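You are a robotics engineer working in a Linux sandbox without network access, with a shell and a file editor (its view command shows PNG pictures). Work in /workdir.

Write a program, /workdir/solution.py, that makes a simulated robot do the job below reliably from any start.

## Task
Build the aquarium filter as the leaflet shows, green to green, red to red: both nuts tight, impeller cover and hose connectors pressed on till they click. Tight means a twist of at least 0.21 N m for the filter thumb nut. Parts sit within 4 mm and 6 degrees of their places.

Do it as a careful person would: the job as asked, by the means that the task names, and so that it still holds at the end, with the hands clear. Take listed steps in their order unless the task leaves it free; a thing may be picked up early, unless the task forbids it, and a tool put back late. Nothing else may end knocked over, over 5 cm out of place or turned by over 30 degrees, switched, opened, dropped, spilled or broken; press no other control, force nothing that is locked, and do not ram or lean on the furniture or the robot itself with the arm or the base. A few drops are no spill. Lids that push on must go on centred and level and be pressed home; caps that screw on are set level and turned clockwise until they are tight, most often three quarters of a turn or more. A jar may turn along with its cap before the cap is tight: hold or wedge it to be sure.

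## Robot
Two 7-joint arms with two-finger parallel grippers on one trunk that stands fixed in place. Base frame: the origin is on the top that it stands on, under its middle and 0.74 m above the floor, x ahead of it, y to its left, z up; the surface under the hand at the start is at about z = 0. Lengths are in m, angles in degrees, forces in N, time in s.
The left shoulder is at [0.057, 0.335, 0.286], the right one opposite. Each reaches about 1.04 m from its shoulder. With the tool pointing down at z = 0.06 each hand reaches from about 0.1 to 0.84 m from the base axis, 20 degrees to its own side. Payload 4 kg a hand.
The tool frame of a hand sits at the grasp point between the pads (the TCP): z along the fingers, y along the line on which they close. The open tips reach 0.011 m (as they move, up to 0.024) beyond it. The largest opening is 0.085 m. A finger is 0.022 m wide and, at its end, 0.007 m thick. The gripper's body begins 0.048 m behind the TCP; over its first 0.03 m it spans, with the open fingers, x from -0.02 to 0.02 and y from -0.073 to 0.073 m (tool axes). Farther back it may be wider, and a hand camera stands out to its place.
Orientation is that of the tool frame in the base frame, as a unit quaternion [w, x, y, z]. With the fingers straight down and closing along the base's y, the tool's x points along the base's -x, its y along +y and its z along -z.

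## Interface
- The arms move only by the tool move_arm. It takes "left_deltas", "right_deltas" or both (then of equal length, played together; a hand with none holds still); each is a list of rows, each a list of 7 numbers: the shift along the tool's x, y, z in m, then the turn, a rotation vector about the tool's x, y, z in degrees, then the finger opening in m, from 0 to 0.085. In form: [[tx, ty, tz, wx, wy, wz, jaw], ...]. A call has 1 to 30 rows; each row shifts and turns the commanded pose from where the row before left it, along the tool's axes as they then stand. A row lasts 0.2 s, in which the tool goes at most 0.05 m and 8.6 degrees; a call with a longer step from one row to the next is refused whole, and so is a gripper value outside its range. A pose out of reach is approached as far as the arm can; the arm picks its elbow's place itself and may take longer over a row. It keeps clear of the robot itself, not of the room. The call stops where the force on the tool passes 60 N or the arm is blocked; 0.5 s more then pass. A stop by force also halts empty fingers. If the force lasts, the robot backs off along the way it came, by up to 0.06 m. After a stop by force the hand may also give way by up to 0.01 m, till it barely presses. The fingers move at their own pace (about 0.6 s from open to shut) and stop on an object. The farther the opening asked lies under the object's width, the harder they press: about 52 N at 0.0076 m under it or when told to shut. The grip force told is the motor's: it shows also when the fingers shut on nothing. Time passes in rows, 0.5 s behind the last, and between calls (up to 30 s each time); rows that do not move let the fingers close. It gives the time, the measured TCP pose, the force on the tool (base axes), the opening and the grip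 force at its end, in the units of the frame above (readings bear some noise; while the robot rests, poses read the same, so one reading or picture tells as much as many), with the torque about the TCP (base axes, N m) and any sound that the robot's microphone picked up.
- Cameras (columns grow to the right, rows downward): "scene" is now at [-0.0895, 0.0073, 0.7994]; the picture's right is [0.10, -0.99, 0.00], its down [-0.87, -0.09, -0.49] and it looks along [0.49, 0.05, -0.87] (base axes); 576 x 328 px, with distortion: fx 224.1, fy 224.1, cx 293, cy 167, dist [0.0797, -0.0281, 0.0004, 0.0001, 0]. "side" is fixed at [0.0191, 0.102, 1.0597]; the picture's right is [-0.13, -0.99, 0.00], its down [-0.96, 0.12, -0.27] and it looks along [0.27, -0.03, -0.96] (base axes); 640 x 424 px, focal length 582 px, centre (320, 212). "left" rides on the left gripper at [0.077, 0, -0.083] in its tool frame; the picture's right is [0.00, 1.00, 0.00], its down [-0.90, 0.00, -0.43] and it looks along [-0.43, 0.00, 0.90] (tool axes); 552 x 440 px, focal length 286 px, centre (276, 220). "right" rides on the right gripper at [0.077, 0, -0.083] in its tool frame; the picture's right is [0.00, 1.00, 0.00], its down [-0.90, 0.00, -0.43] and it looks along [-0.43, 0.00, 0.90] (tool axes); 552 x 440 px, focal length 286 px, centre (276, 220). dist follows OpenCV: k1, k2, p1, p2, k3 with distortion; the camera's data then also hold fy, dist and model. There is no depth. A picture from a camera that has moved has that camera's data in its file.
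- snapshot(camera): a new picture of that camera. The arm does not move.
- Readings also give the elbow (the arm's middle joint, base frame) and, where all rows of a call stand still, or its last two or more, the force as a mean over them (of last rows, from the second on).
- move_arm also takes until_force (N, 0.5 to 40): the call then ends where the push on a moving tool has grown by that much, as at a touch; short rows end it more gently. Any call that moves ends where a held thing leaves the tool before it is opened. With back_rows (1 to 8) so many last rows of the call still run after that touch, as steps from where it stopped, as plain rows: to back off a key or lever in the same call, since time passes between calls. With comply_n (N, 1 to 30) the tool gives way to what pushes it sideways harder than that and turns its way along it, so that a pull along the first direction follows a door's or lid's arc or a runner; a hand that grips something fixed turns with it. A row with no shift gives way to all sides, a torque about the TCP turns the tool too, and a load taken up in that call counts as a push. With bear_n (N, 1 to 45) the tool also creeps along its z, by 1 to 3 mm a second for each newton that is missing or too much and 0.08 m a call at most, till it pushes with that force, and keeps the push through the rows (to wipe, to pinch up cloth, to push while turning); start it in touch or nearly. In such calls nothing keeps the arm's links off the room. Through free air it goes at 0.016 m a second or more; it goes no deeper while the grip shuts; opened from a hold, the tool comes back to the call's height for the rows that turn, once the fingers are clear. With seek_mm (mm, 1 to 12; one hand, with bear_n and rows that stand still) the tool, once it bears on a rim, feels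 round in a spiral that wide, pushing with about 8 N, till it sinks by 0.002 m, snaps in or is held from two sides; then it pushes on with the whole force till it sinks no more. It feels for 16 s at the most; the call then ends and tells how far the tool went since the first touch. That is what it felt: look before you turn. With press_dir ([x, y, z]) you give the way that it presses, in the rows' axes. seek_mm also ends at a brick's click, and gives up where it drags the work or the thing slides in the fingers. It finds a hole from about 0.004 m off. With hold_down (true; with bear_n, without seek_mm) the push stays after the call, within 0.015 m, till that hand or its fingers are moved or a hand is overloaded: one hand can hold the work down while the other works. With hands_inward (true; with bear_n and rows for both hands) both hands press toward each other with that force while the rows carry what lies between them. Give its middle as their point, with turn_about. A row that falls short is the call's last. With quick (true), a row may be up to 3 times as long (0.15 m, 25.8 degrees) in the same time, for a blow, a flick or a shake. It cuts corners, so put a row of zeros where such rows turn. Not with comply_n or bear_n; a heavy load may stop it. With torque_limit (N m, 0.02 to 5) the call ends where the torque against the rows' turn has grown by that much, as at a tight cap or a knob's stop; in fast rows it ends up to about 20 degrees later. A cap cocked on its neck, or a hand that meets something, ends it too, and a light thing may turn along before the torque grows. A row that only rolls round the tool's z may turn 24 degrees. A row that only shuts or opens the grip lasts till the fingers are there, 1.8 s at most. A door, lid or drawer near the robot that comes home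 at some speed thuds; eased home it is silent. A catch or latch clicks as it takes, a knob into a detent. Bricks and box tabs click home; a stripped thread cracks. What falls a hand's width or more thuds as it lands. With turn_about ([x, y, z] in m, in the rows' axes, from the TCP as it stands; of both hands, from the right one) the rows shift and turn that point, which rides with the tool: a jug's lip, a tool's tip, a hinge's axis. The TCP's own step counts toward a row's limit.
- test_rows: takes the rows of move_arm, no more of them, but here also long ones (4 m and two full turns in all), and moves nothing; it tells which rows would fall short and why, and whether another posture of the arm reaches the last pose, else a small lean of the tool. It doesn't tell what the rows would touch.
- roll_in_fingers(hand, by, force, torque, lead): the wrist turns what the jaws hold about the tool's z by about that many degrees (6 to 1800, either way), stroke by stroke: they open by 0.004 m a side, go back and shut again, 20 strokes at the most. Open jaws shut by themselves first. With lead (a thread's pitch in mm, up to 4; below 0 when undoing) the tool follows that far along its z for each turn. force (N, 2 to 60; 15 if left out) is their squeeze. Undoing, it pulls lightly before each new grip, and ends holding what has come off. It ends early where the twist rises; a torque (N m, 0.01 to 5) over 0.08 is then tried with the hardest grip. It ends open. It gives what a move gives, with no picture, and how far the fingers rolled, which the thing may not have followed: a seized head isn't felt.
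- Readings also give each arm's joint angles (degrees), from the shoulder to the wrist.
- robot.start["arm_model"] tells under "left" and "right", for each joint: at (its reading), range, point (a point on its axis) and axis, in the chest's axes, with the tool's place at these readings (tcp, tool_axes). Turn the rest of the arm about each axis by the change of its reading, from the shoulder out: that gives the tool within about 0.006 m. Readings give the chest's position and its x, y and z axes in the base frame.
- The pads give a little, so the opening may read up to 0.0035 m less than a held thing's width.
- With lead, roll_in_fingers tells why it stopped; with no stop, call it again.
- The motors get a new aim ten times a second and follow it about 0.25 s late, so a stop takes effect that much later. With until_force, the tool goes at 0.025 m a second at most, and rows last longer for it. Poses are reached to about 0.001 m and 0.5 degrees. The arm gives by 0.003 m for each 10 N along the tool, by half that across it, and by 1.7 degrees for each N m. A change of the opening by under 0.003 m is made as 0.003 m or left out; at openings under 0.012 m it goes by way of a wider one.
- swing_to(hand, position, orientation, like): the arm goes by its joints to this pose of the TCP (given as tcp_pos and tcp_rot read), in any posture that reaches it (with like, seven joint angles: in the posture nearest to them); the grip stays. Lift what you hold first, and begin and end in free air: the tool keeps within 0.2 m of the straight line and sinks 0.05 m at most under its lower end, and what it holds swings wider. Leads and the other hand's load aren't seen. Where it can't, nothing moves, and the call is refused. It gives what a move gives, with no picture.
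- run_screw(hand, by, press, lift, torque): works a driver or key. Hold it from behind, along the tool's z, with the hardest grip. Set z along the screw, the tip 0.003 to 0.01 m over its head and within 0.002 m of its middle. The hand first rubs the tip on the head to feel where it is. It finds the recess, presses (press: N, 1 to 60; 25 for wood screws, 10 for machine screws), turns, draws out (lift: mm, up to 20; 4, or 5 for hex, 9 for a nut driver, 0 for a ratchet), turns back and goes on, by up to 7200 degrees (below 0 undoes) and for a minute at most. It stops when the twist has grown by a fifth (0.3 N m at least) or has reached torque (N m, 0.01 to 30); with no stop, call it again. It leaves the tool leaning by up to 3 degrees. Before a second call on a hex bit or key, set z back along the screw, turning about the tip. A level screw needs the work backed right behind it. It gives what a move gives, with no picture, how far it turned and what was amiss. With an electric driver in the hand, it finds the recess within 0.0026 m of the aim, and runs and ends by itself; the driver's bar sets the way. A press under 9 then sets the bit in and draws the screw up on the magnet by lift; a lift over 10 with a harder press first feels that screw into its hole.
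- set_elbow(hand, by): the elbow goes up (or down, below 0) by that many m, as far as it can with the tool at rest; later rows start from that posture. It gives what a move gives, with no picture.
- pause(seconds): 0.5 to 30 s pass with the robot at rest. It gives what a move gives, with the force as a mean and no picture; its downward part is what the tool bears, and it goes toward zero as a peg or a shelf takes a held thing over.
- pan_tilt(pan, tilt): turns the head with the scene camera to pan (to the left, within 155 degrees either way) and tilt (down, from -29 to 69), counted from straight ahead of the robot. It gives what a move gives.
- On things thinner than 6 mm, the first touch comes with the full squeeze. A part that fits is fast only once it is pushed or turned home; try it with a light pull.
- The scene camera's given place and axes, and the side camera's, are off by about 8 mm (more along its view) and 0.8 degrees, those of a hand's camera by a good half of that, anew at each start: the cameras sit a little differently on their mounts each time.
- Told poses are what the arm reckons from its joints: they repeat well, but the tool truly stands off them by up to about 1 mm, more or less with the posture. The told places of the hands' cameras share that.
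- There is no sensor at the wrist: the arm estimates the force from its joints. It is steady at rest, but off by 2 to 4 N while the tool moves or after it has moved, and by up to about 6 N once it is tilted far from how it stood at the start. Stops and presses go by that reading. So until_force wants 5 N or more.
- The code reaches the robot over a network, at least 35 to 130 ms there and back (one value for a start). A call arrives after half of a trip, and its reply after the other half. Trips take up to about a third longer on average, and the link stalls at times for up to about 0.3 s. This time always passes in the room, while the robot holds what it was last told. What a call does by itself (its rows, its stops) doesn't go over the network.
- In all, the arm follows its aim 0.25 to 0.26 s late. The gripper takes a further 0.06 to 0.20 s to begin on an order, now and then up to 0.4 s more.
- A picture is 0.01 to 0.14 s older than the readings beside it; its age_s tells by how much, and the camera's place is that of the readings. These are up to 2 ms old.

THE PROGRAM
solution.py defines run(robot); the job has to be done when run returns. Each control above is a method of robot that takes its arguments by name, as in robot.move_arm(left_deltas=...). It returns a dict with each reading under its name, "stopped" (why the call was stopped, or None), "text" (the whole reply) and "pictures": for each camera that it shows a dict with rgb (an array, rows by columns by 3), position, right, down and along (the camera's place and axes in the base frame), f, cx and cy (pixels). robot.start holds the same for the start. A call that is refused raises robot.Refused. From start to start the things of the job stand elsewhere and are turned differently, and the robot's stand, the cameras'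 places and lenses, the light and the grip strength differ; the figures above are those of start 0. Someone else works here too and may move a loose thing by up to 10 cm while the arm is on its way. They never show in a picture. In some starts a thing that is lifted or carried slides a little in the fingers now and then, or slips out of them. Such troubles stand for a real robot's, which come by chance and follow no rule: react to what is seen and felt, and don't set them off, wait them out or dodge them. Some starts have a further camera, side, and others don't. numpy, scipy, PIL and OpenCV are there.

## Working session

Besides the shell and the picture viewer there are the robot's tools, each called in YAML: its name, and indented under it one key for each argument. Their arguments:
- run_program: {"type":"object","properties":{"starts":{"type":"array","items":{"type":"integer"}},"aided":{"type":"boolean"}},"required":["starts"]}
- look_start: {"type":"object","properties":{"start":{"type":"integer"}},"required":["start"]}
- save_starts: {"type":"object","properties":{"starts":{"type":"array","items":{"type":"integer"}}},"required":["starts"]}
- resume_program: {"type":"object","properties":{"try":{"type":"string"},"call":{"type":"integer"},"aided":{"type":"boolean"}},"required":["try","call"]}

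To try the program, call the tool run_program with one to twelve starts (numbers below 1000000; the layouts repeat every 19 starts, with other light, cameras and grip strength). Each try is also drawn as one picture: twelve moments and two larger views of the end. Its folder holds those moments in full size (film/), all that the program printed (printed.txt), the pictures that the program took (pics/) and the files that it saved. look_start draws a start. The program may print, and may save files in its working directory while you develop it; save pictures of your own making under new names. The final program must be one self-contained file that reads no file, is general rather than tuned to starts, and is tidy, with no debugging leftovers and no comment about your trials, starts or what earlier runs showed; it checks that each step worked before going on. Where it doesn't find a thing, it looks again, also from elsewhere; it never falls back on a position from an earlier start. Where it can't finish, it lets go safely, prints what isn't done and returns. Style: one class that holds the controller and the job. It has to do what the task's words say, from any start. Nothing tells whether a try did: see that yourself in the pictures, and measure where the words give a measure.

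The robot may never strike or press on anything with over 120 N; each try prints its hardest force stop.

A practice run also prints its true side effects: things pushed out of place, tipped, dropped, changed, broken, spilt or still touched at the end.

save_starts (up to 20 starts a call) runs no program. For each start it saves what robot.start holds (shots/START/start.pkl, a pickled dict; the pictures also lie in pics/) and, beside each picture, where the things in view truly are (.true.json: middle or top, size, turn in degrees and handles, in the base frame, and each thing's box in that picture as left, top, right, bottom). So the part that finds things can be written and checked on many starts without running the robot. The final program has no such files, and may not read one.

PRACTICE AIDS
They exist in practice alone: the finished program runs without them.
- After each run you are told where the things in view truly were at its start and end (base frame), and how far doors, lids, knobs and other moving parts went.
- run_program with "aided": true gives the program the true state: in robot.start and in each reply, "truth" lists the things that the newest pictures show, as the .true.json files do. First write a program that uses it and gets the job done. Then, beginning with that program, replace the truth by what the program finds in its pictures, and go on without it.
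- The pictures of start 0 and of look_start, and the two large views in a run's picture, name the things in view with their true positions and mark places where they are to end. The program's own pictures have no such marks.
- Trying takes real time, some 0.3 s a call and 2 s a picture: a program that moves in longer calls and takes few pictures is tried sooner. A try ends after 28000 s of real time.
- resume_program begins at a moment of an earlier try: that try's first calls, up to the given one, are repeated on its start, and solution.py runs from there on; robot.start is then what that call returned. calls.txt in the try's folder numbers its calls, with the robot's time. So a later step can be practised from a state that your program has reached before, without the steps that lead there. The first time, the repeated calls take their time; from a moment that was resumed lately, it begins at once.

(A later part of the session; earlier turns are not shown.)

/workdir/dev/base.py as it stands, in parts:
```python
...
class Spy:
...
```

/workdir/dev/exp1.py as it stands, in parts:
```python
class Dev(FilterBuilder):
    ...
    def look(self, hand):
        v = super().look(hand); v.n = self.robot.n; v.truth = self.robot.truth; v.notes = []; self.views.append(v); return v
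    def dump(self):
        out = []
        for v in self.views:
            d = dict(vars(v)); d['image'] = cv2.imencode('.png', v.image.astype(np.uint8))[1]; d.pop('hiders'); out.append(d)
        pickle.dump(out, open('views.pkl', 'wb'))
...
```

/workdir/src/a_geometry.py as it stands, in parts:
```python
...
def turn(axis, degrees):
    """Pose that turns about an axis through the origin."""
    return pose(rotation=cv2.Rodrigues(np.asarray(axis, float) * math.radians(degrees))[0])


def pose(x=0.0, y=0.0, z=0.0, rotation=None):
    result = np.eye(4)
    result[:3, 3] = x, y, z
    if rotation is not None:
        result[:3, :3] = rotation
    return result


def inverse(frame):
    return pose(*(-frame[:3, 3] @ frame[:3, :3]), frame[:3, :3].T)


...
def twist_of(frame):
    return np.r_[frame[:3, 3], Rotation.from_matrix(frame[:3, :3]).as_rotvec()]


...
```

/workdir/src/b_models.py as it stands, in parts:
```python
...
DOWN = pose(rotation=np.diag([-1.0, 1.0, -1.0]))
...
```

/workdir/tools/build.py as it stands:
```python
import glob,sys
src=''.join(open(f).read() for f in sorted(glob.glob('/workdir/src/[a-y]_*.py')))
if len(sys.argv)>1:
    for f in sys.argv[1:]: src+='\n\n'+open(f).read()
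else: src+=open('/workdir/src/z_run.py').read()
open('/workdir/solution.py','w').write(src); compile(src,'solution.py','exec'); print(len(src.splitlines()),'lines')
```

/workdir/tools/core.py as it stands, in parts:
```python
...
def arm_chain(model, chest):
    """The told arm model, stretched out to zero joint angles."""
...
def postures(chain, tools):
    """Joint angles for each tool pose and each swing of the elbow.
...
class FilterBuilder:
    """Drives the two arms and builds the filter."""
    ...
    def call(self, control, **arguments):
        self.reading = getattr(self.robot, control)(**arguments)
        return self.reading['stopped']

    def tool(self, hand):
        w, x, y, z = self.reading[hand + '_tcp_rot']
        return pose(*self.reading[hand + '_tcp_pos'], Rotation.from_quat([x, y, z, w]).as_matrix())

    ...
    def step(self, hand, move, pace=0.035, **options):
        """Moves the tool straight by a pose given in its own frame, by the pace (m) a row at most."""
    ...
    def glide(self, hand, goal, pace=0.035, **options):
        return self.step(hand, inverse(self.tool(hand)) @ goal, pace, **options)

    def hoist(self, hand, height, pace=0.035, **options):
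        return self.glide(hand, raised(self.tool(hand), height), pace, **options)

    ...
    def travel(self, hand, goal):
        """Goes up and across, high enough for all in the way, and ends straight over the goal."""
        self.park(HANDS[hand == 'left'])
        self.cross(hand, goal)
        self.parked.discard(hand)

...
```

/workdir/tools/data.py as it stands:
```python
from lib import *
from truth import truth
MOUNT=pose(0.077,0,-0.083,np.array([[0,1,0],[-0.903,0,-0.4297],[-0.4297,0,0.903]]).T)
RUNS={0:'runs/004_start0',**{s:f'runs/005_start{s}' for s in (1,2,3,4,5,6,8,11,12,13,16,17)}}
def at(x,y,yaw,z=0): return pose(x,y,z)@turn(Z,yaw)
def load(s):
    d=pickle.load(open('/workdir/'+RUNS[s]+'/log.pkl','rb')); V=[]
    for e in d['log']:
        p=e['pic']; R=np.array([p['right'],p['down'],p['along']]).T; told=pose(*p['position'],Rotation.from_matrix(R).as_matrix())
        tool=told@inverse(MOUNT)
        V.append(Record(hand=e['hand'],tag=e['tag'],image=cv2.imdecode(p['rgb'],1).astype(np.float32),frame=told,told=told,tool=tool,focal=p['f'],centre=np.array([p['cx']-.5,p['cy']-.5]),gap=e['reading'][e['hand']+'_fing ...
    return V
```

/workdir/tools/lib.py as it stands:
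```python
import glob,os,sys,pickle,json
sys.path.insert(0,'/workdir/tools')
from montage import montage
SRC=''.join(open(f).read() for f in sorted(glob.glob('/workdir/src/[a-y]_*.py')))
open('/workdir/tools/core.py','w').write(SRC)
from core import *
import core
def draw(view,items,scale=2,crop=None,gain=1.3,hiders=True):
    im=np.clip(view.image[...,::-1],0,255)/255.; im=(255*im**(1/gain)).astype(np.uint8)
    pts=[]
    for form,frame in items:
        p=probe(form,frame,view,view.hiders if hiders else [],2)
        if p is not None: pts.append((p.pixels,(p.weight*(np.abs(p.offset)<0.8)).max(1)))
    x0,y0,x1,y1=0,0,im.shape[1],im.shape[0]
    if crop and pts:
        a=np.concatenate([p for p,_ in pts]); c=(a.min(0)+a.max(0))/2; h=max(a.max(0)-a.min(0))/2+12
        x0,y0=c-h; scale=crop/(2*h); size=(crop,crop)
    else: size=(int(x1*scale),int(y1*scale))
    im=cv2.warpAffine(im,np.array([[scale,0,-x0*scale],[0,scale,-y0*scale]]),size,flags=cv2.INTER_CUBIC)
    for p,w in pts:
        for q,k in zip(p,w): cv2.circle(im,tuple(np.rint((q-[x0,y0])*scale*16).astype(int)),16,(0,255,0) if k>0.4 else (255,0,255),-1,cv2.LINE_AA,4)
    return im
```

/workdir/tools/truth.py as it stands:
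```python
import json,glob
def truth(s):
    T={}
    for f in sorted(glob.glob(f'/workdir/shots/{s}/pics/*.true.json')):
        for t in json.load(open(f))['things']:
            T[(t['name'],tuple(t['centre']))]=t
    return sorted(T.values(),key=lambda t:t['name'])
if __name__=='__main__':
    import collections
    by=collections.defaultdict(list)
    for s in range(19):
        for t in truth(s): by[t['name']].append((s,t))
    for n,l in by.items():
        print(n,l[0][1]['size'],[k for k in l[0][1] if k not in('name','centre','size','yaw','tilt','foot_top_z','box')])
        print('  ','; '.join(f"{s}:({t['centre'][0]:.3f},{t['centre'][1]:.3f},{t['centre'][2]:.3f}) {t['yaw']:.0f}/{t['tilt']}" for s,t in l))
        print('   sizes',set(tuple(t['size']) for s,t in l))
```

```bash
cd /workdir && cut -c1-330 runs/006_start0/log.txt | grep -v "snap\| pause " | sed -n '9,120p'
```

```text
   #18 t98 swing_to l {'position': [0.4, 0.15, 0.36]} -> [400.2, 150.1, 360.1] F [-1.2, 0.2, 1.6] M [-0.44, -0.27, -0.01] gap 85.3 0N   
calib left 0.9496913870508958 (0.34 -1.02 -11.58 | 0.08 0.38 -0.26) (-0.59 -0.21 0.45 | 0.00 0.00 0.00)
===== impeller
left [inf inf inf inf inf inf] [3.54  inf  inf 3.54  inf  inf]
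right [3.38 3.38 6.2  3.45 3.67 3.38] [3.54  inf  inf 3.54  inf  inf]
plan 7.41267517823343 right 0 0
   #21 t107 swing_to l {'position': [0.25, 0.7, 0.45]} -> [249.9, 699.7, 450.2] F [-0.9, -0.1, 1.3] M [0.13, -0.22, 0.13] gap 85.3 0N   
   #22 t114 swing_to r {'position': [0.166, 0.185, 0.28]} -> [165.2, 185.1, 279.3] F [-0.5, -0.7, 0.3] M [-0.03, -0.23, 0.05] gap 85.3 0N   
   #23 t115 move_arm r {'rows': 5, 'sum': [1.0, -0.2, 158.8, 0.1, 0.1, 0.3], 'jaw': 44.0} -> [166.9, 185.3, 121.4] F [-2.3, 0.3, 0.3] M [-0.12, -0.15, -0.06] gap 43.9 0N   
refit impeller score 0.76 n 197 [166.2 184.7 0.4 yaw 175.6 tilt 0.0] (-0.18 0.33 -0.09 | 0.00 0.00 -0.43)
   #26 t117 move_arm r {'rows': 2, 'sum': [-0.6, 0.5, 35.9, 0.1, 0.1, 0.2], 'jaw': 44.0} -> [166.7, 184.3, 84.8] F [-1.9, 0.5, 0.4] M [-0.2, -0.17, 0.11] gap 43.9 0N   
refit impeller score 0.76 n 238 [166.2 184.9 0.2 yaw 175.6 tilt 0.0] (-0.06 -0.27 -0.18 | 0.00 0.00 0.06)
   #29 t119 move_arm r {'rows': 1, 'sum': [-0.2, -0.4, 0.0, -0.4, -0.3, -0.3], 'jaw': 44.0} -> [166.4, 184.7, 85.2] F [-1.8, -0.1, 0.5] M [-0.12, -0.23, 0.13] gap 43.9 0N   
   #30 t121 move_arm r {'until_force': 8, 'rows': 7, 'sum': [-0.1, -0.3, 24.9, 0.2, 0.1, 0.1], 'jaw': 44.0} -> [166.6, 185.1, 59.5] F [-1.1, 1.1, 1.1] M [-0.23, -0.17, -0.03] gap 43.9 0N   
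   #31 t122 move_arm r {'rows': 1, 'sum': [-0.3, 0.2, -0.8, 0.2, 0.1, 0.1], 'jaw': 44.0} -> [166.4, 184.9, 60.7] F [-0.3, 1.6, 0.9] M [-0.34, 0.08, -0.01] gap 43.9 0N   
   #32 t124 move_arm r {'rows': 1, 'sum': [0.0, 0.0, 0.0, 0.0, 0.0, 0.0], 'jaw': 23.5} -> [166.4, 184.9, 60.8] F [-0.3, 1.6, 1.1] M [-0.32, 0.07, -0.01] gap 25.6 19N   
   #33 t125 move_arm r {'rows': 3, 'sum': [0.2, -0.2, -30.0, 0.0, 0.0, 0.0], 'jaw': 23.5} -> [166.3, 185.0, 91.0] F [-0.4, 1.6, -0.3] M [-0.37, -0.09, -0.06] gap 25.6 20N   
in hand impeller score 0.75 n 212 change (-0.53 -0.08 0.36 | -0.26 -0.03 0.24)
   #36 t128 move_arm r {'rows': 6, 'sum': [1.1, -1.2, -189.2, 0.0, 0.0, 0.0], 'jaw': 23.5} -> [166.7, 184.7, 280.6] F [-1.8, -0.4, -0.7] M [0.03, -0.27, -0.1] gap 25.6 20N   
   #37 t134 swing_to r {'position': [0.31, 0.001, 0.28]} -> [310.5, 0.6, 280.1] F [-1.0, 1.8, 1.5] M [-0.46, -0.06, 0.0] gap 25.6 20N   
   #38 t136 move_arm r {'rows': 4, 'sum': [-0.2, 0.1, 121.7, 0.2, -0.1, 0.2], 'jaw': 23.5} -> [309.9, 0.3, 157.9] F [-1.2, -0.2, 1.4] M [-0.16, -0.14, 0.14] gap 25.6 19N   
in hand impeller score 0.77 n 212 change (-0.10 -0.02 0.17 | -0.13 0.01 -0.23)
refit case score 0.70 n 582 [308.7 71.6 0.6 yaw -89.1 tilt 0.0] (-0.58 -0.28 0.58 | -0.00 -0.03 -0.11)
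off (1.02 -0.24 -0.72 | 0.04 -0.18 0.03)
   #41 t138 move_arm r {'rows': 1, 'sum': [1.0, 0.2, 21.0, 0.1, 0.2, 0.1], 'jaw': 23.5} -> [310.2, 1.2, 137.6] F [-0.5, -0.5, -0.3] M [-0.12, -0.09, 0.09] gap 25.6 19N   
in hand impeller score 0.78 n 212 change (-0.07 -0.09 0.07 | -0.06 0.10 0.31)
refit case score 0.66 n 589 [308.6 71.4 0.5 yaw -89.1 tilt 0.0] (0.16 -0.08 -0.04 | -0.04 0.01 0.00)
off (-0.48 -0.54 0.44 | 0.00 0.30 -0.34)
   #44 t140 move_arm r {'rows': 1, 'sum': [-0.0, 0.1, 0.3, 0.1, -0.3, -0.3], 'jaw': 23.5} -> [310.0, 1.3, 137.5] F [-1.0, -0.6, -0.3] M [-0.09, -0.12, -0.01] gap 25.6 19N   
in hand impeller score 0.76 n 212 change (-0.00 0.01 -0.05 | -0.06 0.06 -0.20)
refit case score 0.65 n 583 [308.9 71.5 0.3 yaw -89.1 tilt 0.1] (-0.04 0.27 -0.19 | -0.03 0.04 -0.01)
off (-0.06 -0.36 0.47 | 0.13 -0.16 0.38)
   #47 t142 move_arm r {'rows': 1, 'sum': [-0.2, 0.5, 0.5, 0.1, 0.2, 0.4], 'jaw': 23.5} -> [309.8, 1.3, 136.2] F [-1.2, -0.6, 0.7] M [-0.01, -0.16, 0.12] gap 25.6 19N   
   #48 t147 move_arm r {'until_force': 6, 'rows': 21, 'sum': [0.2, 0.7, 42.0, 0.0, 0.0, 0.0], 'jaw': 23.5} -> [309.6, 1.2, 94.3] F [-0.9, -1.5, 0.5] M [0.12, -0.08, 0.1] gap 25.6 19N   
   at (0.14 -1.10 1.39 | -0.40 -0.19 -0.12)
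   #49 t148 move_arm r {'rows': 1, 'sum': [0.0, 0.0, 0.0, 0.0, 0.0, 0.0], 'jaw': 33.0} -> [309.6, 1.1, 94.0] F [-1.0, -0.5, 0.3] M [-0.02, -0.07, 0.14] gap 32.8 0N   
   #50 t149 move_arm r {'rows': 3, 'sum': [0.0, -0.5, -30.0, 0.0, 0.0, 0.0], 'jaw': 33.0} -> [309.4, 0.9, 125.2] F [-2.1, 1.1, 1.2] M [-0.2, -0.29, 0.0] gap 32.8 0N   
   #51 t151 move_arm r {'rows': 2, 'sum': [0.1, -0.6, -40.0, 0.0, 0.0, 0.0], 'jaw': 85.0} -> [309.5, 1.6, 164.4] F [-2.1, 0.1, 0.0] M [-0.16, -0.38, -0.07] gap 85.3 0N   
refit case score 0.70 n 688 [308.7 71.6 0.6 yaw -89.1 tilt 0.1] (-0.09 -0.17 0.23 | 0.01 -0.00 0.01)
placed 0.91 (-0.29 -0.35 0.58 | 0.29 -0.20 0.31)
===== cover
left [inf inf inf inf inf inf inf inf inf inf inf inf] [inf inf inf inf inf inf inf inf inf inf inf inf]
right [8.81 5.27 2.65 3.29 3.56 3.42 2.65 2.77 2.75 3.29 3.56 3.42] [ 2.94  2.94  9.95  2.94 10.12  3.44  2.94  2.94  9.95  2.94  9.95  2.94]
plan 5.592527437388977 right 60 0
   #54 t154 move_arm r {'rows': 4, 'sum': [0.3, -1.6, -115.7, 0.0, 0.0, 0.0], 'jaw': 34.0} -> [309.4, 1.5, 280.5] F [-1.1, 0.1, -0.4] M [-0.09, -0.12, 0.03] gap 33.8 0N   
   #55 t159 swing_to r {'position': [0.247, -0.112, 0.28]} -> [247.4, -112.1, 279.7] F [-0.9, 0.1, 0.0] M [-0.13, -0.15, 0.09] gap 33.8 0N   
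   #56 t160 move_arm r {'rows': 5, 'sum': [-0.0, 0.0, 173.2, -0.2, -0.1, -0.2], 'jaw': 34.0} -> [247.3, -112.0, 106.8] F [-1.1, 0.4, 0.2] M [-0.12, -0.07, 0.13] gap 33.8 0N   
refit cover score 0.88 n 166 [246.8 -111.2 1.0 yaw -145.0 tilt 0.0] (-0.25 -0.79 0.50 | 0.00 0.00 0.00)
   #59 t162 move_arm r {'rows': 1, 'sum': [1.1, -1.0, 34.9, 0.2, 0.2, 0.3], 'jaw': 34.0} -> [246.5, -111.0, 72.1] F [-2.0, -0.3, 0.2] M [-0.18, -0.08, 0.05] gap 33.8 0N   
refit cover score 0.83 n 172 [246.8 -111.3 1.2 yaw -145.0 tilt 0.0] (0.02 0.15 0.18 | 0.00 0.00 0.00)
   #62 t164 move_arm r {'rows': 1, 'sum': [-0.4, 0.4, 0.2, 0.2, 0.0, -0.1], 'jaw': 34.0} -> [246.3, -111.0, 72.2] F [-1.9, -0.3, 0.2] M [-0.18, -0.08, 0.05] gap 33.8 0N   
   #63 t166 move_arm r {'until_force': 8, 'rows': 7, 'sum': [-0.4, 0.4, 25.1, 0.2, 0.0, -0.1], 'jaw': 34.0} -> [246.9, -111.9, 46.0] F [-0.8, -0.2, 1.1] M [-0.13, -0.1, 0.11] gap 33.8 0N   
   #64 t167 move_arm r {'rows': 1, 'sum': [0.6, -0.0, -1.1, 0.0, 0.0, -0.1], 'jaw': 34.0} -> [248.0, -111.7, 48.1] F [-0.7, 0.1, 1.7] M [-0.14, -0.11, 0.1] gap 33.8 0N   
   #65 t168 move_arm r {'rows': 1, 'sum': [0.0, 0.0, 0.0, 0.0, 0.0, 0.0], 'jaw': 10.0} -> [247.8, -111.5, 48.2] F [-1.2, -0.1, 2.3] M [-0.15, -0.14, 0.07] gap 15.1 27N   
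   #66 t169 move_arm r {'rows': 3, 'sum': [0.0, -0.2, -30.0, 0.0, 0.0, 0.0], 'jaw': 10.0} -> [247.4, -112.1, 78.2] F [-1.0, -0.9, -0.1] M [0.0, -0.09, -0.13] gap 15.1 27N   
in hand cover score 0.75 n 134 change (0.35 0.01 0.79 | -0.12 -0.09 0.00)
   #69 t172 move_arm r {'rows': 6, 'sum': [0.1, -1.1, -202.0, 0.0, 0.0, 0.0], 'jaw': 10.0} -> [247.3, -112.0, 280.6] F [-1.1, -0.6, -0.4] M [-0.1, -0.08, 0.1] gap 15.1 28N   
   #70 t177 swing_to r {'position': [0.31, 0.0, 0.28]} -> [309.8, 0.0, 279.5] F [-0.4, 1.2, -1.3] M [-0.42, -0.06, 0.03] gap 15.1 28N   
   #71 t178 move_arm r {'rows': 4, 'sum': [-0.4, 0.8, 127.2, -0.1, -0.2, -0.1], 'jaw': 10.0} -> [310.6, -0.5, 152.6] F [-1.0, -0.2, 0.5] M [-0.04, -0.15, 0.04] gap 15.1 27N   
in hand cover score 0.73 n 134 change (-0.00 -0.04 -0.02 | -0.06 0.10 -0.00)
refit case score 0.67 n 544 [308.9 71.6 0.4 yaw -89.1 tilt 0.0] (-0.03 0.19 -0.15 | 0.04 -0.06 -0.01)
off (0.10 0.83 0.85 | 0.08 -0.11 -0.11)
   #74 t180 move_arm r {'rows': 1, 'sum': [0.8, -0.4, 22.9, -0.0, 0.0, -0.1], 'jaw': 10.0} -> [309.4, 0.3, 129.7] F [-0.9, -0.7, 1.0] M [-0.01, 0.02, 0.14] gap 15.1 27N   
in hand cover score 0.72 n 134 change (-0.12 -0.02 0.09 | -0.04 0.11 -0.00)
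refit case score 0.66 n 532 [308.6 71.5 0.5 yaw -89.1 tilt 0.1] (0.11 -0.35 0.09 | -0.05 0.04 0.00)
off (0.27 -0.45 -0.31 | 0.04 -0.00 -0.14)
   #77 t182 move_arm r {'rows': 1, 'sum': [-0.3, 0.4, -0.2, 0.0, -0.0, -0.1], 'jaw': 10.0} -> [310.7, 0.5, 130.0] F [-0.9, -0.1, 0.7] M [-0.01, 0.03, 0.16] gap 15.1 28N   
in hand cover score 0.73 n 134 change (0.03 -0.01 -0.06 | -0.02 0.03 -0.00)
refit case score 0.67 n 532 [308.5 71.3 0.6 yaw -89.1 tilt 0.1] (0.19 -0.03 0.10 | -0.03 -0.02 -0.00)
off (-0.64 -0.09 -0.33 | 0.04 0.04 0.37)
   #80 t184 move_arm r {'rows': 1, 'sum': [-0.4, -0.5, -0.3, 0.1, 0.0, 0.4], 'jaw': 10.0} -> [309.6, 0.3, 130.0] F [-0.7, -0.8, 1.3] M [-0.05, -0.02, 0.06] gap 15.1 28N   
   #81 t190 move_arm r {'until_force': 6, 'rows': 28, 'sum': [0.1, 0.1, 27.0, 0.0, 0.0, 0.0], 'jaw': 10.0} -> [310.3, 0.6, 109.3] F [-0.1, 0.1, 0.9] M [-0.15, 0.04, 0.07] gap 14.8 26N STOP stopped in row 26 (right hand): the force on the tool changed by as much as was asked; the commanded pose now lies on the row's line, as far 
   at (-0.77 -0.17 1.91 | 0.08 0.16 -0.06)
   #82 t192 move_arm r {'bear_n': 12, 'rows': 5, 'sum': [0.0, 0.0, 0.0, 0.0, 0.0, 0.0], 'jaw': 10.0} -> [310.7, 0.8, 109.1] F [-1.6, -0.3, 12.2] M [-0.18, 0.07, 0.09] gap 14.8 26N   
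   at (-1.37 -0.28 1.72 | -0.09 0.35 -0.06)
   at (-0.98 -0.98 -1.29 | -0.09 0.35 0.10)
   #84 t195 move_arm r {'bear_n': 30, 'rows': 5, 'sum': [0.0, 0.0, 0.0, 0.0, 0.0, 0.0], 'jaw': 10.0} -> [310.2, 1.5, 105.2] F [-4.5, -3.8, 30.0] M [-0.34, 0.21, 0.26] gap 14.8 25N   
   at (-1.37 -1.25 -2.18 | -0.23 0.43 0.10)
   #85 t196 move_arm r {'bear_n': 45, 'rows': 5, 'sum': [0.0, 0.0, 0.0, 0.0, 0.0, 0.0], 'jaw': 10.0} -> [310.2, 1.5, 104.9] F [-7.0, -7.3, 44.8] M [-0.41, 0.27, 0.27] gap 14.8 26N   
   at (-1.40 -1.16 -2.48 | -0.12 0.46 0.10)
   #86 t198 move_arm r {'rows': 1, 'sum': [0.0, 0.0, 0.0, 0.0, 0.0, 0.0], 'jaw': 24.0} -> [309.4, 0.4, 105.0] F [0.3, -0.5, 0.8] M [-0.09, -0.06, 0.14] gap 24.1 0N   
   #87 t200 move_arm r {'rows': 4, 'sum': [0.1, 0.0, -30.0, 0.0, 0.0, 0.0], 'jaw': 24.0} -> [310.2, -0.2, 113.7] F [-1.3, -1.3, 0.3] M [0.06, -0.13, -0.07] gap 24.1 0N   
   #88 t201 move_arm r {'rows': 2, 'sum': [-0.1, -0.0, -40.0, 0.0, 0.0, 0.0], 'jaw': 85.0} -> [309.9, -0.1, 153.9] F [-2.9, -1.1, 0.6] M [0.06, -0.29, -0.1] gap 85.3 0N   
refit case score 0.67 n 565 [308.0 71.2 0.5 yaw -89.3 tilt 0.1] (0.03 -0.51 -0.08 | 0.00 0.08 -0.14)
placed 0.85 (-0.45 -0.65 1.14 | 0.30 0.03 -0.00)
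===== grid
left [3.77 3.34] [inf inf]
right [inf inf] [1. 1.]
plan inf left 90 90
   #91 t204 move_arm r {'rows': 4, 'sum': [-0.4, -0.0, -126.2, 0.0, 0.0, 0.0], 'jaw': 85.0} -> [310.3, -0.8, 280.0] F [-1.8, -0.4, 0.0] M [-0.03, -0.34, 0.08] gap 85.3 0N   
   #92 t215 swing_to r {'position': [0.25, -0.7, 0.45]} -> [250.1, -699.8, 449.7] F [-0.9, 0.5, 0.5] M [-0.07, -0.06, 0.04] gap 85.3 0N   
   #93 t232 swing_to l {'position': [0.282, 0.359, 0.28]} -> [281.9, 359.3, 280.0] F [-1.2, 0.8, 1.7] M [-0.17, -0.12, 0.02] gap 85.3 0N   
   #94 t233 move_arm l {'rows': 4, 'sum': [-0.4, 0.1, 118.6, -0.3, -0.2, 0.3], 'jaw': 22.0} -> [282.2, 358.7, 161.3] F [-0.2, 1.1, 2.5] M [-0.33, -0.19, 0.17] gap 22.3 0N   
refit grid score 0.88 n 93 [281.7 357.1 5.0 yaw -102.2 tilt 2.0] (1.87 0.12 0.03 | 0.19 -2.00 -0.18)
   #97 t235 move_arm l {'rows': 2, 'sum': [0.5, 1.7, 35.3, 2.3, 0.0, 0.1], 'jaw': 22.0} -> [282.0, 360.5, 126.1] F [-1.1, 0.1, 0.8] M [0.0, -0.35, 0.04] gap 22.3 0N   
refit grid score 0.93 n 95 [281.8 357.3 5.1 yaw -102.2 tilt 2.1] (-0.17 0.07 0.11 | 0.00 -0.07 -0.06)
   #100 t237 move_arm l {'rows': 1, 'sum': [-0.0, 0.2, -0.2, -0.1, 0.0, -0.2], 'jaw': 22.0} -> [282.1, 360.6, 126.2] F [-1.2, 0.2, 0.8] M [0.0, -0.35, 0.04] gap 22.3 0N   
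   #101 t239 move_arm l {'until_force': 8, 'rows': 7, 'sum': [-0.0, 1.1, 24.7, -0.1, 0.0, -0.2], 'jaw': 22.0} -> [282.5, 361.2, 101.5] F [-1.3, 0.2, 2.2] M [-0.13, -0.47, 0.14] gap 22.3 0N   
   #102 t240 move_arm l {'rows': 1, 'sum': [0.2, -0.5, 0.1, 0.2, -0.1, -0.2], 'jaw': 22.0} -> [282.5, 361.4, 101.6] F [-1.7, 0.0, 2.6] M [-0.02, -0.57, 0.18] gap 22.3 0N   
   #103 t241 move_arm l {'rows': 1, 'sum': [0.0, 0.0, 0.0, 0.0, 0.0, 0.0], 'jaw': 1.0} -> [282.5, 361.4, 101.5] F [-1.7, -0.1, 2.6] M [-0.02, -0.57, 0.18] gap 4.0 48N   
   #104 t243 move_arm l {'rows': 4, 'sum': [-0.2, -1.1, -30.0, 0.0, 0.0, 0.0], 'jaw': 1.0} -> [282.2, 360.8, 132.0] F [-1.4, 0.7, 1.1] M [-0.14, -0.32, 0.04] gap 4.0 48N   
in hand grid score 0.94 n 69 change (0.31 0.11 -0.11 | 0.17 0.14 0.20)
   #107 t246 move_arm l {'rows': 6, 'sum': [-1.2, -7.5, -198.3, 0.0, 0.0, 0.0], 'jaw': 1.0} -> [282.2, 361.2, 329.8] F [-1.9, 0.7, 0.4] M [-0.32, -0.35, -0.14] gap 4.0 48N   
   #108 swing_to left {'position': [0.309, 0.07, 0.33]} REFUSED it found no way there; nothing moved
Traceback (most recent call last):
  File "solution.py", line 830, in run
    hand, part, seat, goal = d.bring(name, x, z); e = part.sort.entry
                             ~~~~~~~^^^^^^^^^^^^
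  File "solution.py", line 788, in bring
    self.travel(hand, goal(0))
    ~~~~~~~~~~~^^^^^^^^^^^^^^^
  File "solution.py", line 636, in travel
```

```bash
cd /workdir && grep "#8[1-8] " runs/006_start0/log.txt; sed -n 78,90p runs/006_start0/calls.txt | cut -c1-250
```

```text
   #81 t190 move_arm r {'until_force': 6, 'rows': 28, 'sum': [0.1, 0.1, 27.0, 0.0, 0.0, 0.0], 'jaw': 10.0} -> [310.3, 0.6, 109.3] F [-0.1, 0.1, 0.9] M [-0.15, 0.04, 0.07] gap 14.8 26N STOP stopped in row 26 (right hand): the force on the tool changed by as much as was asked; the commanded pose now lies on the row's line, as far along as the tool got stopped in row 26 (right hand): the force on the tool changed by as much as was asked; the commanded pose now lies on the row's line, as far along as the tool got 
   #82 t192 move_arm r {'bear_n': 12, 'rows': 5, 'sum': [0.0, 0.0, 0.0, 0.0, 0.0, 0.0], 'jaw': 10.0} -> [310.7, 0.8, 109.1] F [-1.6, -0.3, 12.2] M [-0.18, 0.07, 0.09] gap 14.8 26N   
   #83 t193 move_arm r {'bear_n': 20, 'rows': 5, 'sum': [0.0, 0.0, 0.0, 0.0, 0.0, 0.0], 'jaw': 10.0} -> [310.0, 1.2, 106.1] F [-2.7, -2.6, 19.2] M [-0.26, 0.21, 0.28] gap 14.8 26N  heard: snap {'heard': 'snap'}
   #84 t195 move_arm r {'bear_n': 30, 'rows': 5, 'sum': [0.0, 0.0, 0.0, 0.0, 0.0, 0.0], 'jaw': 10.0} -> [310.2, 1.5, 105.2] F [-4.5, -3.8, 30.0] M [-0.34, 0.21, 0.26] gap 14.8 25N   
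   #85 t196 move_arm r {'bear_n': 45, 'rows': 5, 'sum': [0.0, 0.0, 0.0, 0.0, 0.0, 0.0], 'jaw': 10.0} -> [310.2, 1.5, 104.9] F [-7.0, -7.3, 44.8] M [-0.41, 0.27, 0.27] gap 14.8 26N   
   #86 t198 move_arm r {'rows': 1, 'sum': [0.0, 0.0, 0.0, 0.0, 0.0, 0.0], 'jaw': 24.0} -> [309.4, 0.4, 105.0] F [0.3, -0.5, 0.8] M [-0.09, -0.06, 0.14] gap 24.1 0N   
   #87 t200 move_arm r {'rows': 4, 'sum': [0.1, 0.0, -30.0, 0.0, 0.0, 0.0], 'jaw': 24.0} -> [310.2, -0.2, 113.7] F [-1.3, -1.3, 0.3] M [0.06, -0.13, -0.07] gap 24.1 0N   
   #88 t201 move_arm r {'rows': 2, 'sum': [-0.1, -0.0, -40.0, 0.0, 0.0, 0.0], 'jaw': 85.0} -> [309.9, -0.1, 153.9] F [-2.9, -1.1, 0.6] M [0.06, -0.29, -0.1] gap 85.3 0N   
78 183.4 s pause
79 183.4 s snapshot
80 184.3 s move_arm
81 190.2 s move_arm
82 191.7 s move_arm
83 193.3 s move_arm
84 194.9 s move_arm
85 196.5 s move_arm
86 198.3 s move_arm
87 199.7 s move_arm
88 201.1 s move_arm
89 202.2 s pause
90 202.3 s snapshot
```

```bash
cd /workdir && cat > dev/exp2.py <<'E'
def run(robot):
    d = FilterBuilder(Spy(robot)); h = 'right'; out = []
    d.jaw[h] = 0.0
    G = pose(0.40, -0.31, 0.06) @ DOWN
    d.travel(h, G); d.glide(h, G)
    def rec(tag, move, pace=0.035, **o):
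        d.step(h, move, pace, **o); a = d.tool(h); v = d.look(h); b = d.tool(h)
        out.append((tag, move, a, b, v.told @ inverse(MOUNT)))
    rec('zero', np.eye(4)); rec('zero', np.eye(4))
    for k in range(6): rec('tiny', pose(0.00002))
    for k in range(8): rec('x1', pose(0.001 * (-1) ** k))
    for k in range(8): rec('y.3', pose(0, 0.0003))
    for k in range(8): rec('z10', pose(z=0.01 * (-1) ** k), 0.001)
    for k in range(6): rec('z10f', pose(z=0.01 * (-1) ** k), 0.002, until_force=8)
    for k in range(6): rec('z60', pose(z=-0.06 * (-1) ** k))
    pickle.dump(out, open('out.pkl', 'wb'))
    still = {h + '_deltas': [[0] * 6 + [0]] * 5}
    d.hoist(h, -0.03); d.hoist(h, -0.012, 0.001, until_force=6)
    d.call('move_arm', **still, bear_n=30); d.call('pause', seconds=1); d.hoist(h, 0.02, 0.002); d.hoist(h, 0.01, 0.002)
    d.hoist(h, -0.035, 0.0015, until_force=6)
    for f in (12, 20, 30, 45): d.call('move_arm', **still, bear_n=f)
    d.call('pause', seconds=1); d.hoist(h, 0.002, 0.002); d.hoist(h, 0.01, 0.002); d.hoist(h, 0.01, 0.002); d.hoist(h, 0.01, 0.002)
    d.hoist(h, -0.04, 0.0015, until_force=30); d.call('pause', seconds=1); d.hoist(h, 0.02, 0.002); d.hoist(h, 0.05)
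E
python tools/build.py dev/base.py dev/exp2.py; cat > tools/t0.py <<'E'
from data import *
np.set_printoptions(suppress=True,linewidth=200,precision=0)
r=pickle.load(open('shots/0/start.pkl','rb')); ch=arm_chain(r['arm_model']['left'],r['chest position'])
for T in (pose(0.282,0.361,0.33)@turn(Z,-12)@DOWN,pose(0.309,0.07,0.33)@turn(Z,1)@DOWN):
    J,room=postures(ch,[T]); print(J[0,4:13:2],room[0,4:13:2])
E
python tools/t0.py
```

```text
728 lines
[[-103.   26. -124.  111.   22.   85.  166.]
 [-132.   16. -135.  111.   11.   80. -174.]
 [ 166.   12.  180.  112.   -0.   79. -154.]
 [ 117.   18.  146.  113.  -10.   82. -136.]
 [  92.   28.  136.  114.  -19.   87. -120.]] [ 9.  1. -5. 29. 30.]
[[-11.  28. -87.  93.  28.  86. 101.]
 [ -4.  16. -65.  93.  15.  80. 117.]
 [ 46.   7.  -0.  95.  -0.  78. 133.]
 [106.  14.  76.  96. -14.  81. 151.]
 [110.  26.  96.  96. -26.  87. 166.]] [31. 37. 39. 24.  9.]
```

run_program:
  starts: [0]

```text
start 0: the program ran to its end; ended at 166 s after 155 calls; force stops 0; side effects: none; picture: runs/007_start0/film.png
truly, at the start (base frame, m): filter case middle [0.309, 0.071, 0.06], turned -89.0 degrees; filter impeller middle [0.166, 0.185, 0.022], turned 176.0 degrees; filter grid middle [0.282, 0.359, 0.05], turned -102.0 degrees; filter grid middle [0.273, 0.315, 0.05], turned -102.0 degrees; black filter foam middle [0.45, 0.264, 0.045], turned -62.0 degrees; blue filter foam middle [0.441, 0.169, 0.045], turned -152.0 degrees; carbon cartridge middle [0.456, 0.374, 0.045], turned 159.0 degrees; filter lid middle [0.44, -0.038, 0.028], turned 100.0 degrees; impeller cover middle [0.247, -0.112, 0.017], turned -145.0 degrees; filter thumb nut middle [0.228, -0.203, 0.009], turned 85.0 degrees; filter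 thumb nut middle [0.262, -0.269, 0.009], turned -164.0 degrees; green hose connector middle [0.367, -0.205, 0.011], turned -158.0 degrees; red hose connector middle [0.211, -0.325, 0.011], turned -21.0 degrees; aquarium filter leaflet middle [0.623, 0.019, 0.133], turned -91.0 degrees; drip stand middle [0.272, 0.311, 0.013], turned -102.0 degrees; fountain crown middle [0.385, 0.468, 0.01], turned -90.0 degrees
truly, at the end (base frame, m): filter case middle [0.309, 0.071, 0.06], turned -89.0 degrees; filter impeller middle [0.166, 0.185, 0.022], turned 176.0 degrees; filter grid middle [0.282, 0.359, 0.05], turned -102.0 degrees; filter grid middle [0.273, 0.315, 0.05], turned -102.0 degrees; black filter foam middle [0.45, 0.264, 0.045], turned -62.0 degrees; blue filter foam middle [0.441, 0.169, 0.045], turned -152.0 degrees; carbon cartridge middle [0.456, 0.374, 0.045], turned 159.0 degrees; filter lid middle [0.44, -0.038, 0.028], turned 100.0 degrees; impeller cover middle [0.247, -0.112, 0.017], turned -145.0 degrees; filter thumb nut middle [0.228, -0.203, 0.009], turned 85.0 degrees; filter thumb nut middle [0.262, -0.269, 0.009], turned -164.0 degrees; green hose connector middle [0.367, -0.205, 0.011], turned -158.0 degrees; red hose connector middle [0.211, -0.325, 0.011], turned -21.0 degrees; aquarium filter leaflet middle [0.623, 0.019, 0.133], turned -91.0 degrees; fountain tower middle [0.42, 0.67, 0.077], turned -90.0 degrees; large fountain tier middle [0.29, 0.65, 0.017], turned -90.0 degrees
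```

```bash
cd /workdir && cat > tools/t0.py <<'E'
from data import *
np.set_printoptions(suppress=True,linewidth=200,precision=2,formatter={'float':lambda x:'%5.2f'%x})
o=pickle.load(open('runs/007_start0/out.pkl','rb'))
C=pose(0.40,-0.31,0.06)@DOWN
f=lambda T:(lambda t:np.r_[t[:3]*1e3,np.degrees(t[3:])])(twist_of(T))
for tag,m,a,b,c in o:
    C=C@m; print('%5s'%tag,f(inverse(C)@a)[:3],f(inverse(C)@b),f(inverse(C)@c))
E
python tools/t0.py; tail -22 runs/007_start0/log.txt | cut -c1-210
```

```text
 zero [-0.30  1.10  0.20] [-0.30  1.20  0.30 -0.23 -0.11 -0.11] [-0.42  1.59  0.69 -0.16 -0.08 -0.12]
 zero [-0.30  1.20  0.30] [-0.30  1.20  0.30 -0.23 -0.11 -0.11] [-0.42  1.59  0.69 -0.16 -0.08 -0.12]
 tiny [-0.32  1.20  0.30] [-0.32  1.10  0.30 -0.23 -0.11 -0.11] [-0.44  1.58  0.69 -0.15 -0.08 -0.12]
 tiny [-0.34  1.10  0.30] [-0.34  1.10  0.30 -0.23 -0.11 -0.11] [-0.46  1.59  0.69 -0.16 -0.08 -0.12]
 tiny [-0.36  1.20  0.30] [-0.36  1.20  0.30 -0.23 -0.11 -0.11] [-0.48  1.59  0.69 -0.16 -0.08 -0.12]
 tiny [-0.38  1.10  0.30] [-0.38  1.20  0.30 -0.23 -0.11 -0.11] [-0.50  1.59  0.69 -0.16 -0.08 -0.12]
 tiny [-0.40  1.20  0.30] [-0.40  1.20  0.30 -0.23 -0.11 -0.11] [-0.52  1.58  0.69 -0.15 -0.08 -0.12]
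 tiny [-0.42  1.10  0.30] [-0.42  1.20  0.30 -0.23 -0.11 -0.11] [-0.54  1.59  0.69 -0.16 -0.08 -0.12]
   x1 [-1.42  1.20  0.30] [-1.42  1.20  0.30 -0.23 -0.11 -0.11] [-1.54  1.59  0.69 -0.16 -0.08 -0.12]
   x1 [-1.32  1.20  0.20] [-1.32  1.40  0.30 -0.23 -0.11 -0.11] [-1.64  1.78  0.69 -0.15 -0.08 -0.13]
   x1 [-1.32  1.00  0.10] [-1.22  1.10  0.10 -0.23 -0.11 -0.11] [-1.73  1.68  0.70 -0.15 -0.08 -0.12]
   x1 [-1.42  1.30  0.40] [-1.52  1.40  0.40 -0.23 -0.11 -0.11] [-1.75  1.77  0.88 -0.14 -0.09 -0.12]
   x1 [-1.42  1.30  0.40] [-1.32  1.40  0.40 -0.23 -0.11 -0.11] [-1.56  1.56  0.67 -0.15 -0.10 -0.10]
   x1 [-1.22  1.20  0.40] [-1.32  1.30  0.40 -0.23 -0.11 -0.11] [-1.64  1.91  0.88 -0.15 -0.09 -0.14]
   x1 [-1.32  1.30  0.20] [-1.32  1.40  0.30 -0.23 -0.11 -0.11] [-1.64  1.77  0.99 -0.14 -0.08 -0.12]
   x1 [-1.32  1.50  0.60] [-1.42  1.60  0.60 -0.23 -0.11 -0.11] [-1.65  1.77  0.98 -0.14 -0.09 -0.12]
  y.3 [-1.42  1.30  0.60] [-1.42  1.30  0.60 -0.23 -0.11 -0.11] [-1.64  1.47  0.99 -0.14 -0.08 -0.12]
  y.3 [-1.42  1.00  0.60] [-1.42  1.00  0.60 -0.23 -0.11 -0.11] [-1.64  1.17  0.99 -0.14 -0.08 -0.12]
  y.3 [-1.42  0.70  0.60] [-1.42  0.70  0.60 -0.23 -0.11 -0.11] [-1.64  0.87  0.99 -0.14 -0.08 -0.12]
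  y.3 [-1.12  1.40  0.50] [-1.12  1.40  0.40 -0.23 -0.11 -0.11] [-1.45  1.58  1.18 -0.14 -0.09 -0.13]
  y.3 [-1.12  1.10  0.40] [-1.12  1.10  0.40 -0.23 -0.11 -0.11] [-1.45  1.28  1.18 -0.14 -0.09 -0.13]
  y.3 [-1.12  0.80  0.40] [-1.12  0.80  0.40 -0.23 -0.11 -0.11] [-1.45  0.97  1.18 -0.14 -0.09 -0.12]
  y.3 [-1.12  0.50  0.40] [-1.12  0.50  0.40 -0.23 -0.11 -0.11] [-1.45  0.67  1.18 -0.14 -0.09 -0.12]
  y.3 [-1.12  0.90  0.60] [-1.12  0.90  0.60 -0.23 -0.11 -0.11] [-1.46  1.17  0.97 -0.14 -0.10 -0.12]
  z10 [-1.22  0.70  0.90] [-1.32  0.70  0.70 -0.23 -0.11 -0.11] [-1.47  0.96  1.16 -0.15 -0.10 -0.11]
  z10 [-0.92  1.00  0.50] [-0.92  1.10  0.50 -0.23 -0.11 -0.11] [-1.43  1.29  1.10 -0.15 -0.08 -0.13]
  z10 [-1.02  0.50  0.40] [-1.12  0.50  0.30 -0.23 -0.11 -0.11] [-1.46  1.06  1.07 -0.14 -0.10 -0.12]
  z10 [-0.82  0.80  0.50] [-0.82  0.90  0.70 -0.23 -0.11 -0.11] [-1.14  1.20  1.08 -0.15 -0.09 -0.13]
  z10 [-0.92  0.70  0.30] [-1.12  0.70  0.10 -0.23 -0.11 -0.11] [-1.27  0.96  0.76 -0.14 -0.10 -0.12]
  z10 [-0.72  0.60  0.50] [-0.72  0.70  0.70 -0.23 -0.11 -0.11] [-1.23  1.50  1.19 -0.16 -0.08 -0.13]
  z10 [-1.32  0.60  0.40] [-1.52  0.60  0.20 -0.23 -0.11 -0.11] [-1.65  1.40  0.68 -0.15 -0.09 -0.14]
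  z10 [-0.92  1.00  0.10] [-0.92  1.10  0.30 -0.23 -0.11 -0.11] [-1.24  1.72  1.09 -0.17 -0.08 -0.13]
 z10f [-1.02  1.00  0.90] [-1.12  1.00  0.60 -0.23 -0.11 -0.11] [-1.14  1.26  1.19 -0.14 -0.08 -0.11]
 z10f [-1.32  0.90  0.50] [-1.42  1.00  0.70 -0.23 -0.11 -0.11] [-1.75  1.40  1.08 -0.17 -0.09 -0.12]
 z10f [-1.22  0.60  0.10] [-1.42  0.50 -0.10 -0.23 -0.11 -0.11] [-1.55  1.07  0.58 -0.14 -0.09 -0.12]
 z10f [-0.82  1.00  0.60] [-0.82  1.20  0.60 -0.23 -0.11 -0.11] [-1.04  1.40  1.39 -0.16 -0.08 -0.13]
 z10f [-1.02  0.90  0.10] [-1.12  0.80 -0.10 -0.23 -0.11 -0.11] [-1.25  1.17  0.28 -0.14 -0.09 -0.12]
 z10f [-0.72  0.80  0.20] [-0.72  1.00  0.50 -0.23 -0.11 -0.11] [-1.15  1.68  0.98 -0.15 -0.09 -0.12]
  z60 [-0.52  0.80  0.10] [-0.42  0.60  0.70 -0.23 -0.11 -0.11] [-0.73  1.17  1.00 -0.15 -0.08 -0.12]
  z60 [-0.52  1.10  0.60] [-0.62  1.10  0.40 -0.23 -0.11 -0.11] [-0.97  1.79  1.06 -0.15 -0.10 -0.12]
  z60 [-0.82  1.10 -0.10] [-0.72  0.90  0.70 -0.23 -0.11 -0.11] [-1.26  1.35  0.97 -0.13 -0.10 -0.12]
  z60 [-0.52  0.50  1.20] [-0.62  0.70  0.50 -0.23 -0.11 -0.11] [-0.78  1.17  1.15 -0.13 -0.11 -0.14]
  z60 [-0.82  0.90  0.00] [-0.72  1.00  0.50 -0.23 -0.11 -0.11] [-1.14  1.56  0.89 -0.14 -0.08 -0.12]
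  z60 [-0.42  0.70  0.70] [-0.72  0.60  0.30 -0.23 -0.11 -0.11] [-1.06  1.27  0.67 -0.15 -0.10 -0.11]
   #134 t127 pause r {'seconds': 0.5} -> [400.6, -307.0, 59.7] F [0.2, -0.2, 0.8] M [-0.18, 0.06, 0.06] gap 0.0 42N   
   #135 snap right
   #136 t128 move_arm r {'rows': 1, 'sum': [0.1, -0.1, 30.0, 0.0, 0.0, 0.0], 'jaw': 0.0} -> [400.6, -306.3, 29.2] F [-1.3, -1.1, 0.5] M [0.03, -0.07, 0.03] gap 0.0 42N   
   #137 t131 move_arm r {'until_force': 6, 'rows': 13, 'sum': [0.0, -0.0, 12.0, 0.0, 0.0, 0.0], 'jaw': 0.0} -> [401.3, -306.8, 24.0] F [-0.8, -0.3, 1.6] M [-0.03, -0.08, 0.16] gap 0.0 42N STOP stopped in row 10
   #138 t132 move_arm r {'bear_n': 30, 'rows': 5, 'sum': [0.0, 0.0, 0.0, 0.0, 0.0, 0.0], 'jaw': 0.0} -> [401.3, -306.7, 23.9] F [-5.4, -1.6, 30.9] M [-0.05, 0.17, 0.1] gap 0.0 42N   
   #139 t134 pause r {'seconds': 1} -> [401.3, -306.7, 23.9] F [-5.4, -1.8, 30.8] M [-0.04, 0.17, 0.11] gap 0.0 42N   
   #140 t137 move_arm r {'rows': 11, 'sum': [-0.0, -0.0, -20.0, 0.0, 0.0, 0.0], 'jaw': 0.0} -> [400.7, -307.0, 33.3] F [-1.1, -0.5, 0.9] M [-0.08, -0.05, 0.02] gap 0.0 42N   
   #141 t139 move_arm r {'rows': 6, 'sum': [-0.0, 0.0, -10.0, 0.0, 0.0, 0.0], 'jaw': 0.0} -> [400.9, -307.1, 43.7] F [-0.8, 0.0, 0.3] M [0.07, -0.16, 0.13] gap 0.0 42N   
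   #142 t142 move_arm r {'until_force': 6, 'rows': 24, 'sum': [0.1, -0.1, 35.0, 0.0, 0.0, 0.0], 'jaw': 0.0} -> [400.7, -306.5, 23.9] F [-2.9, 0.5, 1.4] M [-0.13, -0.35, 0.11] gap 0.0 42N STOP stopped in row 16 
   #143 t144 move_arm r {'bear_n': 12, 'rows': 5, 'sum': [0.0, 0.0, 0.0, 0.0, 0.0, 0.0], 'jaw': 0.0} -> [400.7, -306.5, 23.8] F [-5.0, 0.1, 14.2] M [-0.16, -0.24, 0.09] gap 0.0 42N   
   #144 t146 move_arm r {'bear_n': 20, 'rows': 5, 'sum': [0.0, 0.0, 0.0, 0.0, 0.0, 0.0], 'jaw': 0.0} -> [400.7, -306.5, 23.8] F [-5.9, -0.2, 19.8] M [-0.15, -0.2, 0.08] gap 0.0 42N   
   #145 t147 move_arm r {'bear_n': 30, 'rows': 5, 'sum': [0.0, 0.0, 0.0, 0.0, 0.0, 0.0], 'jaw': 0.0} -> [400.7, -306.4, 23.8] F [-7.4, -0.8, 30.6] M [-0.15, -0.1, 0.07] gap 0.0 42N   
   #146 t149 move_arm r {'bear_n': 45, 'rows': 5, 'sum': [0.0, 0.0, 0.0, 0.0, 0.0, 0.0], 'jaw': 0.0} -> [400.7, -306.4, 23.8] F [-9.2, -1.6, 43.9] M [-0.16, -0.02, 0.06] gap 0.0 41N   
   #147 t150 pause r {'seconds': 1} -> [400.7, -306.4, 23.8] F [-9.0, -1.6, 43.9] M [-0.17, 0.01, 0.06] gap 0.0 42N   
   #148 t151 move_arm r {'rows': 2, 'sum': [-0.0, -0.0, -2.0, 0.0, 0.0, 0.0], 'jaw': 0.0} -> [400.6, -306.7, 23.8] F [-8.6, -1.7, 39.8] M [-0.17, -0.06, 0.02] gap 0.0 41N   
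   #149 t153 move_arm r {'rows': 5, 'sum': [-0.0, -0.0, -10.0, 0.0, 0.0, 0.0], 'jaw': 0.0} -> [400.6, -306.8, 23.8] F [-5.0, -0.2, 13.2] M [-0.15, -0.25, 0.05] gap 0.0 42N   
   #150 t155 move_arm r {'rows': 6, 'sum': [-0.0, -0.0, -10.0, 0.0, 0.0, 0.0], 'jaw': 0.0} -> [401.3, -306.8, 30.4] F [-2.4, 0.4, -0.5] M [-0.08, -0.29, 0.05] gap 0.0 42N   
   #151 t156 move_arm r {'rows': 5, 'sum': [-0.0, 0.0, -10.0, 0.0, 0.0, 0.0], 'jaw': 0.0} -> [401.0, -307.3, 40.3] F [-1.7, -0.7, -1.3] M [-0.04, -0.17, 0.08] gap 0.0 42N   
   #152 t161 move_arm r {'until_force': 30, 'rows': 27, 'sum': [0.2, -0.1, 40.0, 0.0, 0.0, 0.0], 'jaw': 0.0} -> [400.7, -306.8, 24.0] F [-1.0, -1.1, 0.9] M [-0.02, -0.23, 0.08] gap 0.0 42N STOP stopped in row 2
   #153 t162 pause r {'seconds': 1} -> [400.6, -306.8, 24.0] F [-1.0, -0.6, 0.0] M [0.0, -0.23, 0.08] gap 0.0 42N   
   #154 t165 move_arm r {'rows': 11, 'sum': [-0.0, 0.0, -20.0, 0.0, 0.0, 0.0], 'jaw': 0.0} -> [401.3, -306.9, 43.5] F [-0.9, -1.3, 0.2] M [0.11, -0.01, -0.04] gap 0.0 41N   
   #155 t166 move_arm r {'rows': 2, 'sum': [-0.2, 0.1, -50.0, 0.0, 0.0, 0.0], 'jaw': 0.0} -> [401.3, -306.7, 94.1] F [-0.3, -0.5, 1.9] M [-0.06, -0.04, 0.03] gap 0.0 41N   
```

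```bash
cd /workdir && head -6 runs/007_start0/log.txt | cut -c1-210; grep -h swing_to runs/006_start0/log.txt | cut -c1-110
```

```text
   #1 t16 swing_to l {'position': [0.25, 0.7, 0.45]} -> [249.8, 700.0, 449.9] F [-0.4, 0.3, 0.7] M [-0.12, 0.01, 0.03] gap 85.3 0N   
   #2 t19 swing_to r {'position': [0.4, -0.31, 0.28]} -> [399.5, -310.0, 280.2] F [-1.3, 0.7, 0.4] M [-0.17, -0.16, 0.05] gap 85.3 0N   
   #3 t22 move_arm r {'rows': 7, 'sum': [-0.8, 0.5, 220.2, -0.2, -0.1, -0.3], 'jaw': 0.0} -> [400.1, -308.6, 59.4] F [-1.0, 0.8, 0.4] M [-0.09, -0.21, 0.11] gap 0.0 41N   
   #4 t22 move_arm r {'rows': 1, 'sum': [0.0, 0.0, 0.0, 0.0, 0.0, 0.0], 'jaw': 0.0} -> [400.3, -308.9, 59.8] F [-0.9, 0.8, 0.2] M [-0.09, -0.2, 0.11] gap 0.0 42N   
   #5 t23 pause r {'seconds': 0.5} -> [400.3, -308.8, 59.7] F [-0.9, 0.8, 0.3] M [-0.08, -0.21, 0.11] gap 0.0 41N   
   #6 snap right
   #1 t16 swing_to l {'position': [0.25, 0.7, 0.45]} -> [249.7, 699.9, 449.7] F [0.0, 0.5, 1.2] M [-0.22, -0.0
   #2 t31 swing_to r {'position': [0.3, -0.4, 0.36]} -> [300.1, -400.5, 359.9] F [-1.3, 0.9, 1.8] M [-0.22, -0
   #5 t46 swing_to r {'position': [0.3, -0.1, 0.36]} -> [300.4, -100.2, 360.1] F [-1.8, 0.3, 0.2] M [-0.18, -0
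   #8 t57 swing_to r {'position': [0.4, -0.15, 0.36]} -> [399.7, -150.1, 360.2] F [-1.7, 0.7, 1.5] M [-0.12, -
   #11 t65 swing_to r {'position': [0.25, -0.7, 0.45]} -> [249.9, -700.1, 450.1] F [-1.1, 0.2, 0.2] M [-0.11, 
   #12 t72 swing_to l {'position': [0.3, 0.4, 0.36]} -> [300.0, 400.1, 360.0] F [0.2, 1.1, 1.3] M [-0.31, 0.14
   #15 t87 swing_to l {'position': [0.3, 0.1, 0.36]} -> [300.1, 100.2, 359.9] F [-0.2, 0.4, 0.3] M [-0.2, -0.1
   #18 t98 swing_to l {'position': [0.4, 0.15, 0.36]} -> [400.2, 150.1, 360.1] F [-1.2, 0.2, 1.6] M [-0.44, -0
   #21 t107 swing_to l {'position': [0.25, 0.7, 0.45]} -> [249.9, 699.7, 450.2] F [-0.9, -0.1, 1.3] M [0.13, -
   #22 t114 swing_to r {'position': [0.166, 0.185, 0.28]} -> [165.2, 185.1, 279.3] F [-0.5, -0.7, 0.3] M [-0.0
   #37 t134 swing_to r {'position': [0.31, 0.001, 0.28]} -> [310.5, 0.6, 280.1] F [-1.0, 1.8, 1.5] M [-0.46, -
   #55 t159 swing_to r {'position': [0.247, -0.112, 0.28]} -> [247.4, -112.1, 279.7] F [-0.9, 0.1, 0.0] M [-0.
   #70 t177 swing_to r {'position': [0.31, 0.0, 0.28]} -> [309.8, 0.0, 279.5] F [-0.4, 1.2, -1.3] M [-0.42, -0
   #92 t215 swing_to r {'position': [0.25, -0.7, 0.45]} -> [250.1, -699.8, 449.7] F [-0.9, 0.5, 0.5] M [-0.07,
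   #93 t232 swing_to l {'position': [0.282, 0.359, 0.28]} -> [281.9, 359.3, 280.0] F [-1.2, 0.8, 1.7] M [-0.17
   #108 swing_to left {'position': [0.309, 0.07, 0.33]} REFUSED it found no way there; nothing moved
    return self.call('swing_to', hand=hand, position=goal[:3, 3].tolist(), orientation=[w, x, y, z],
```

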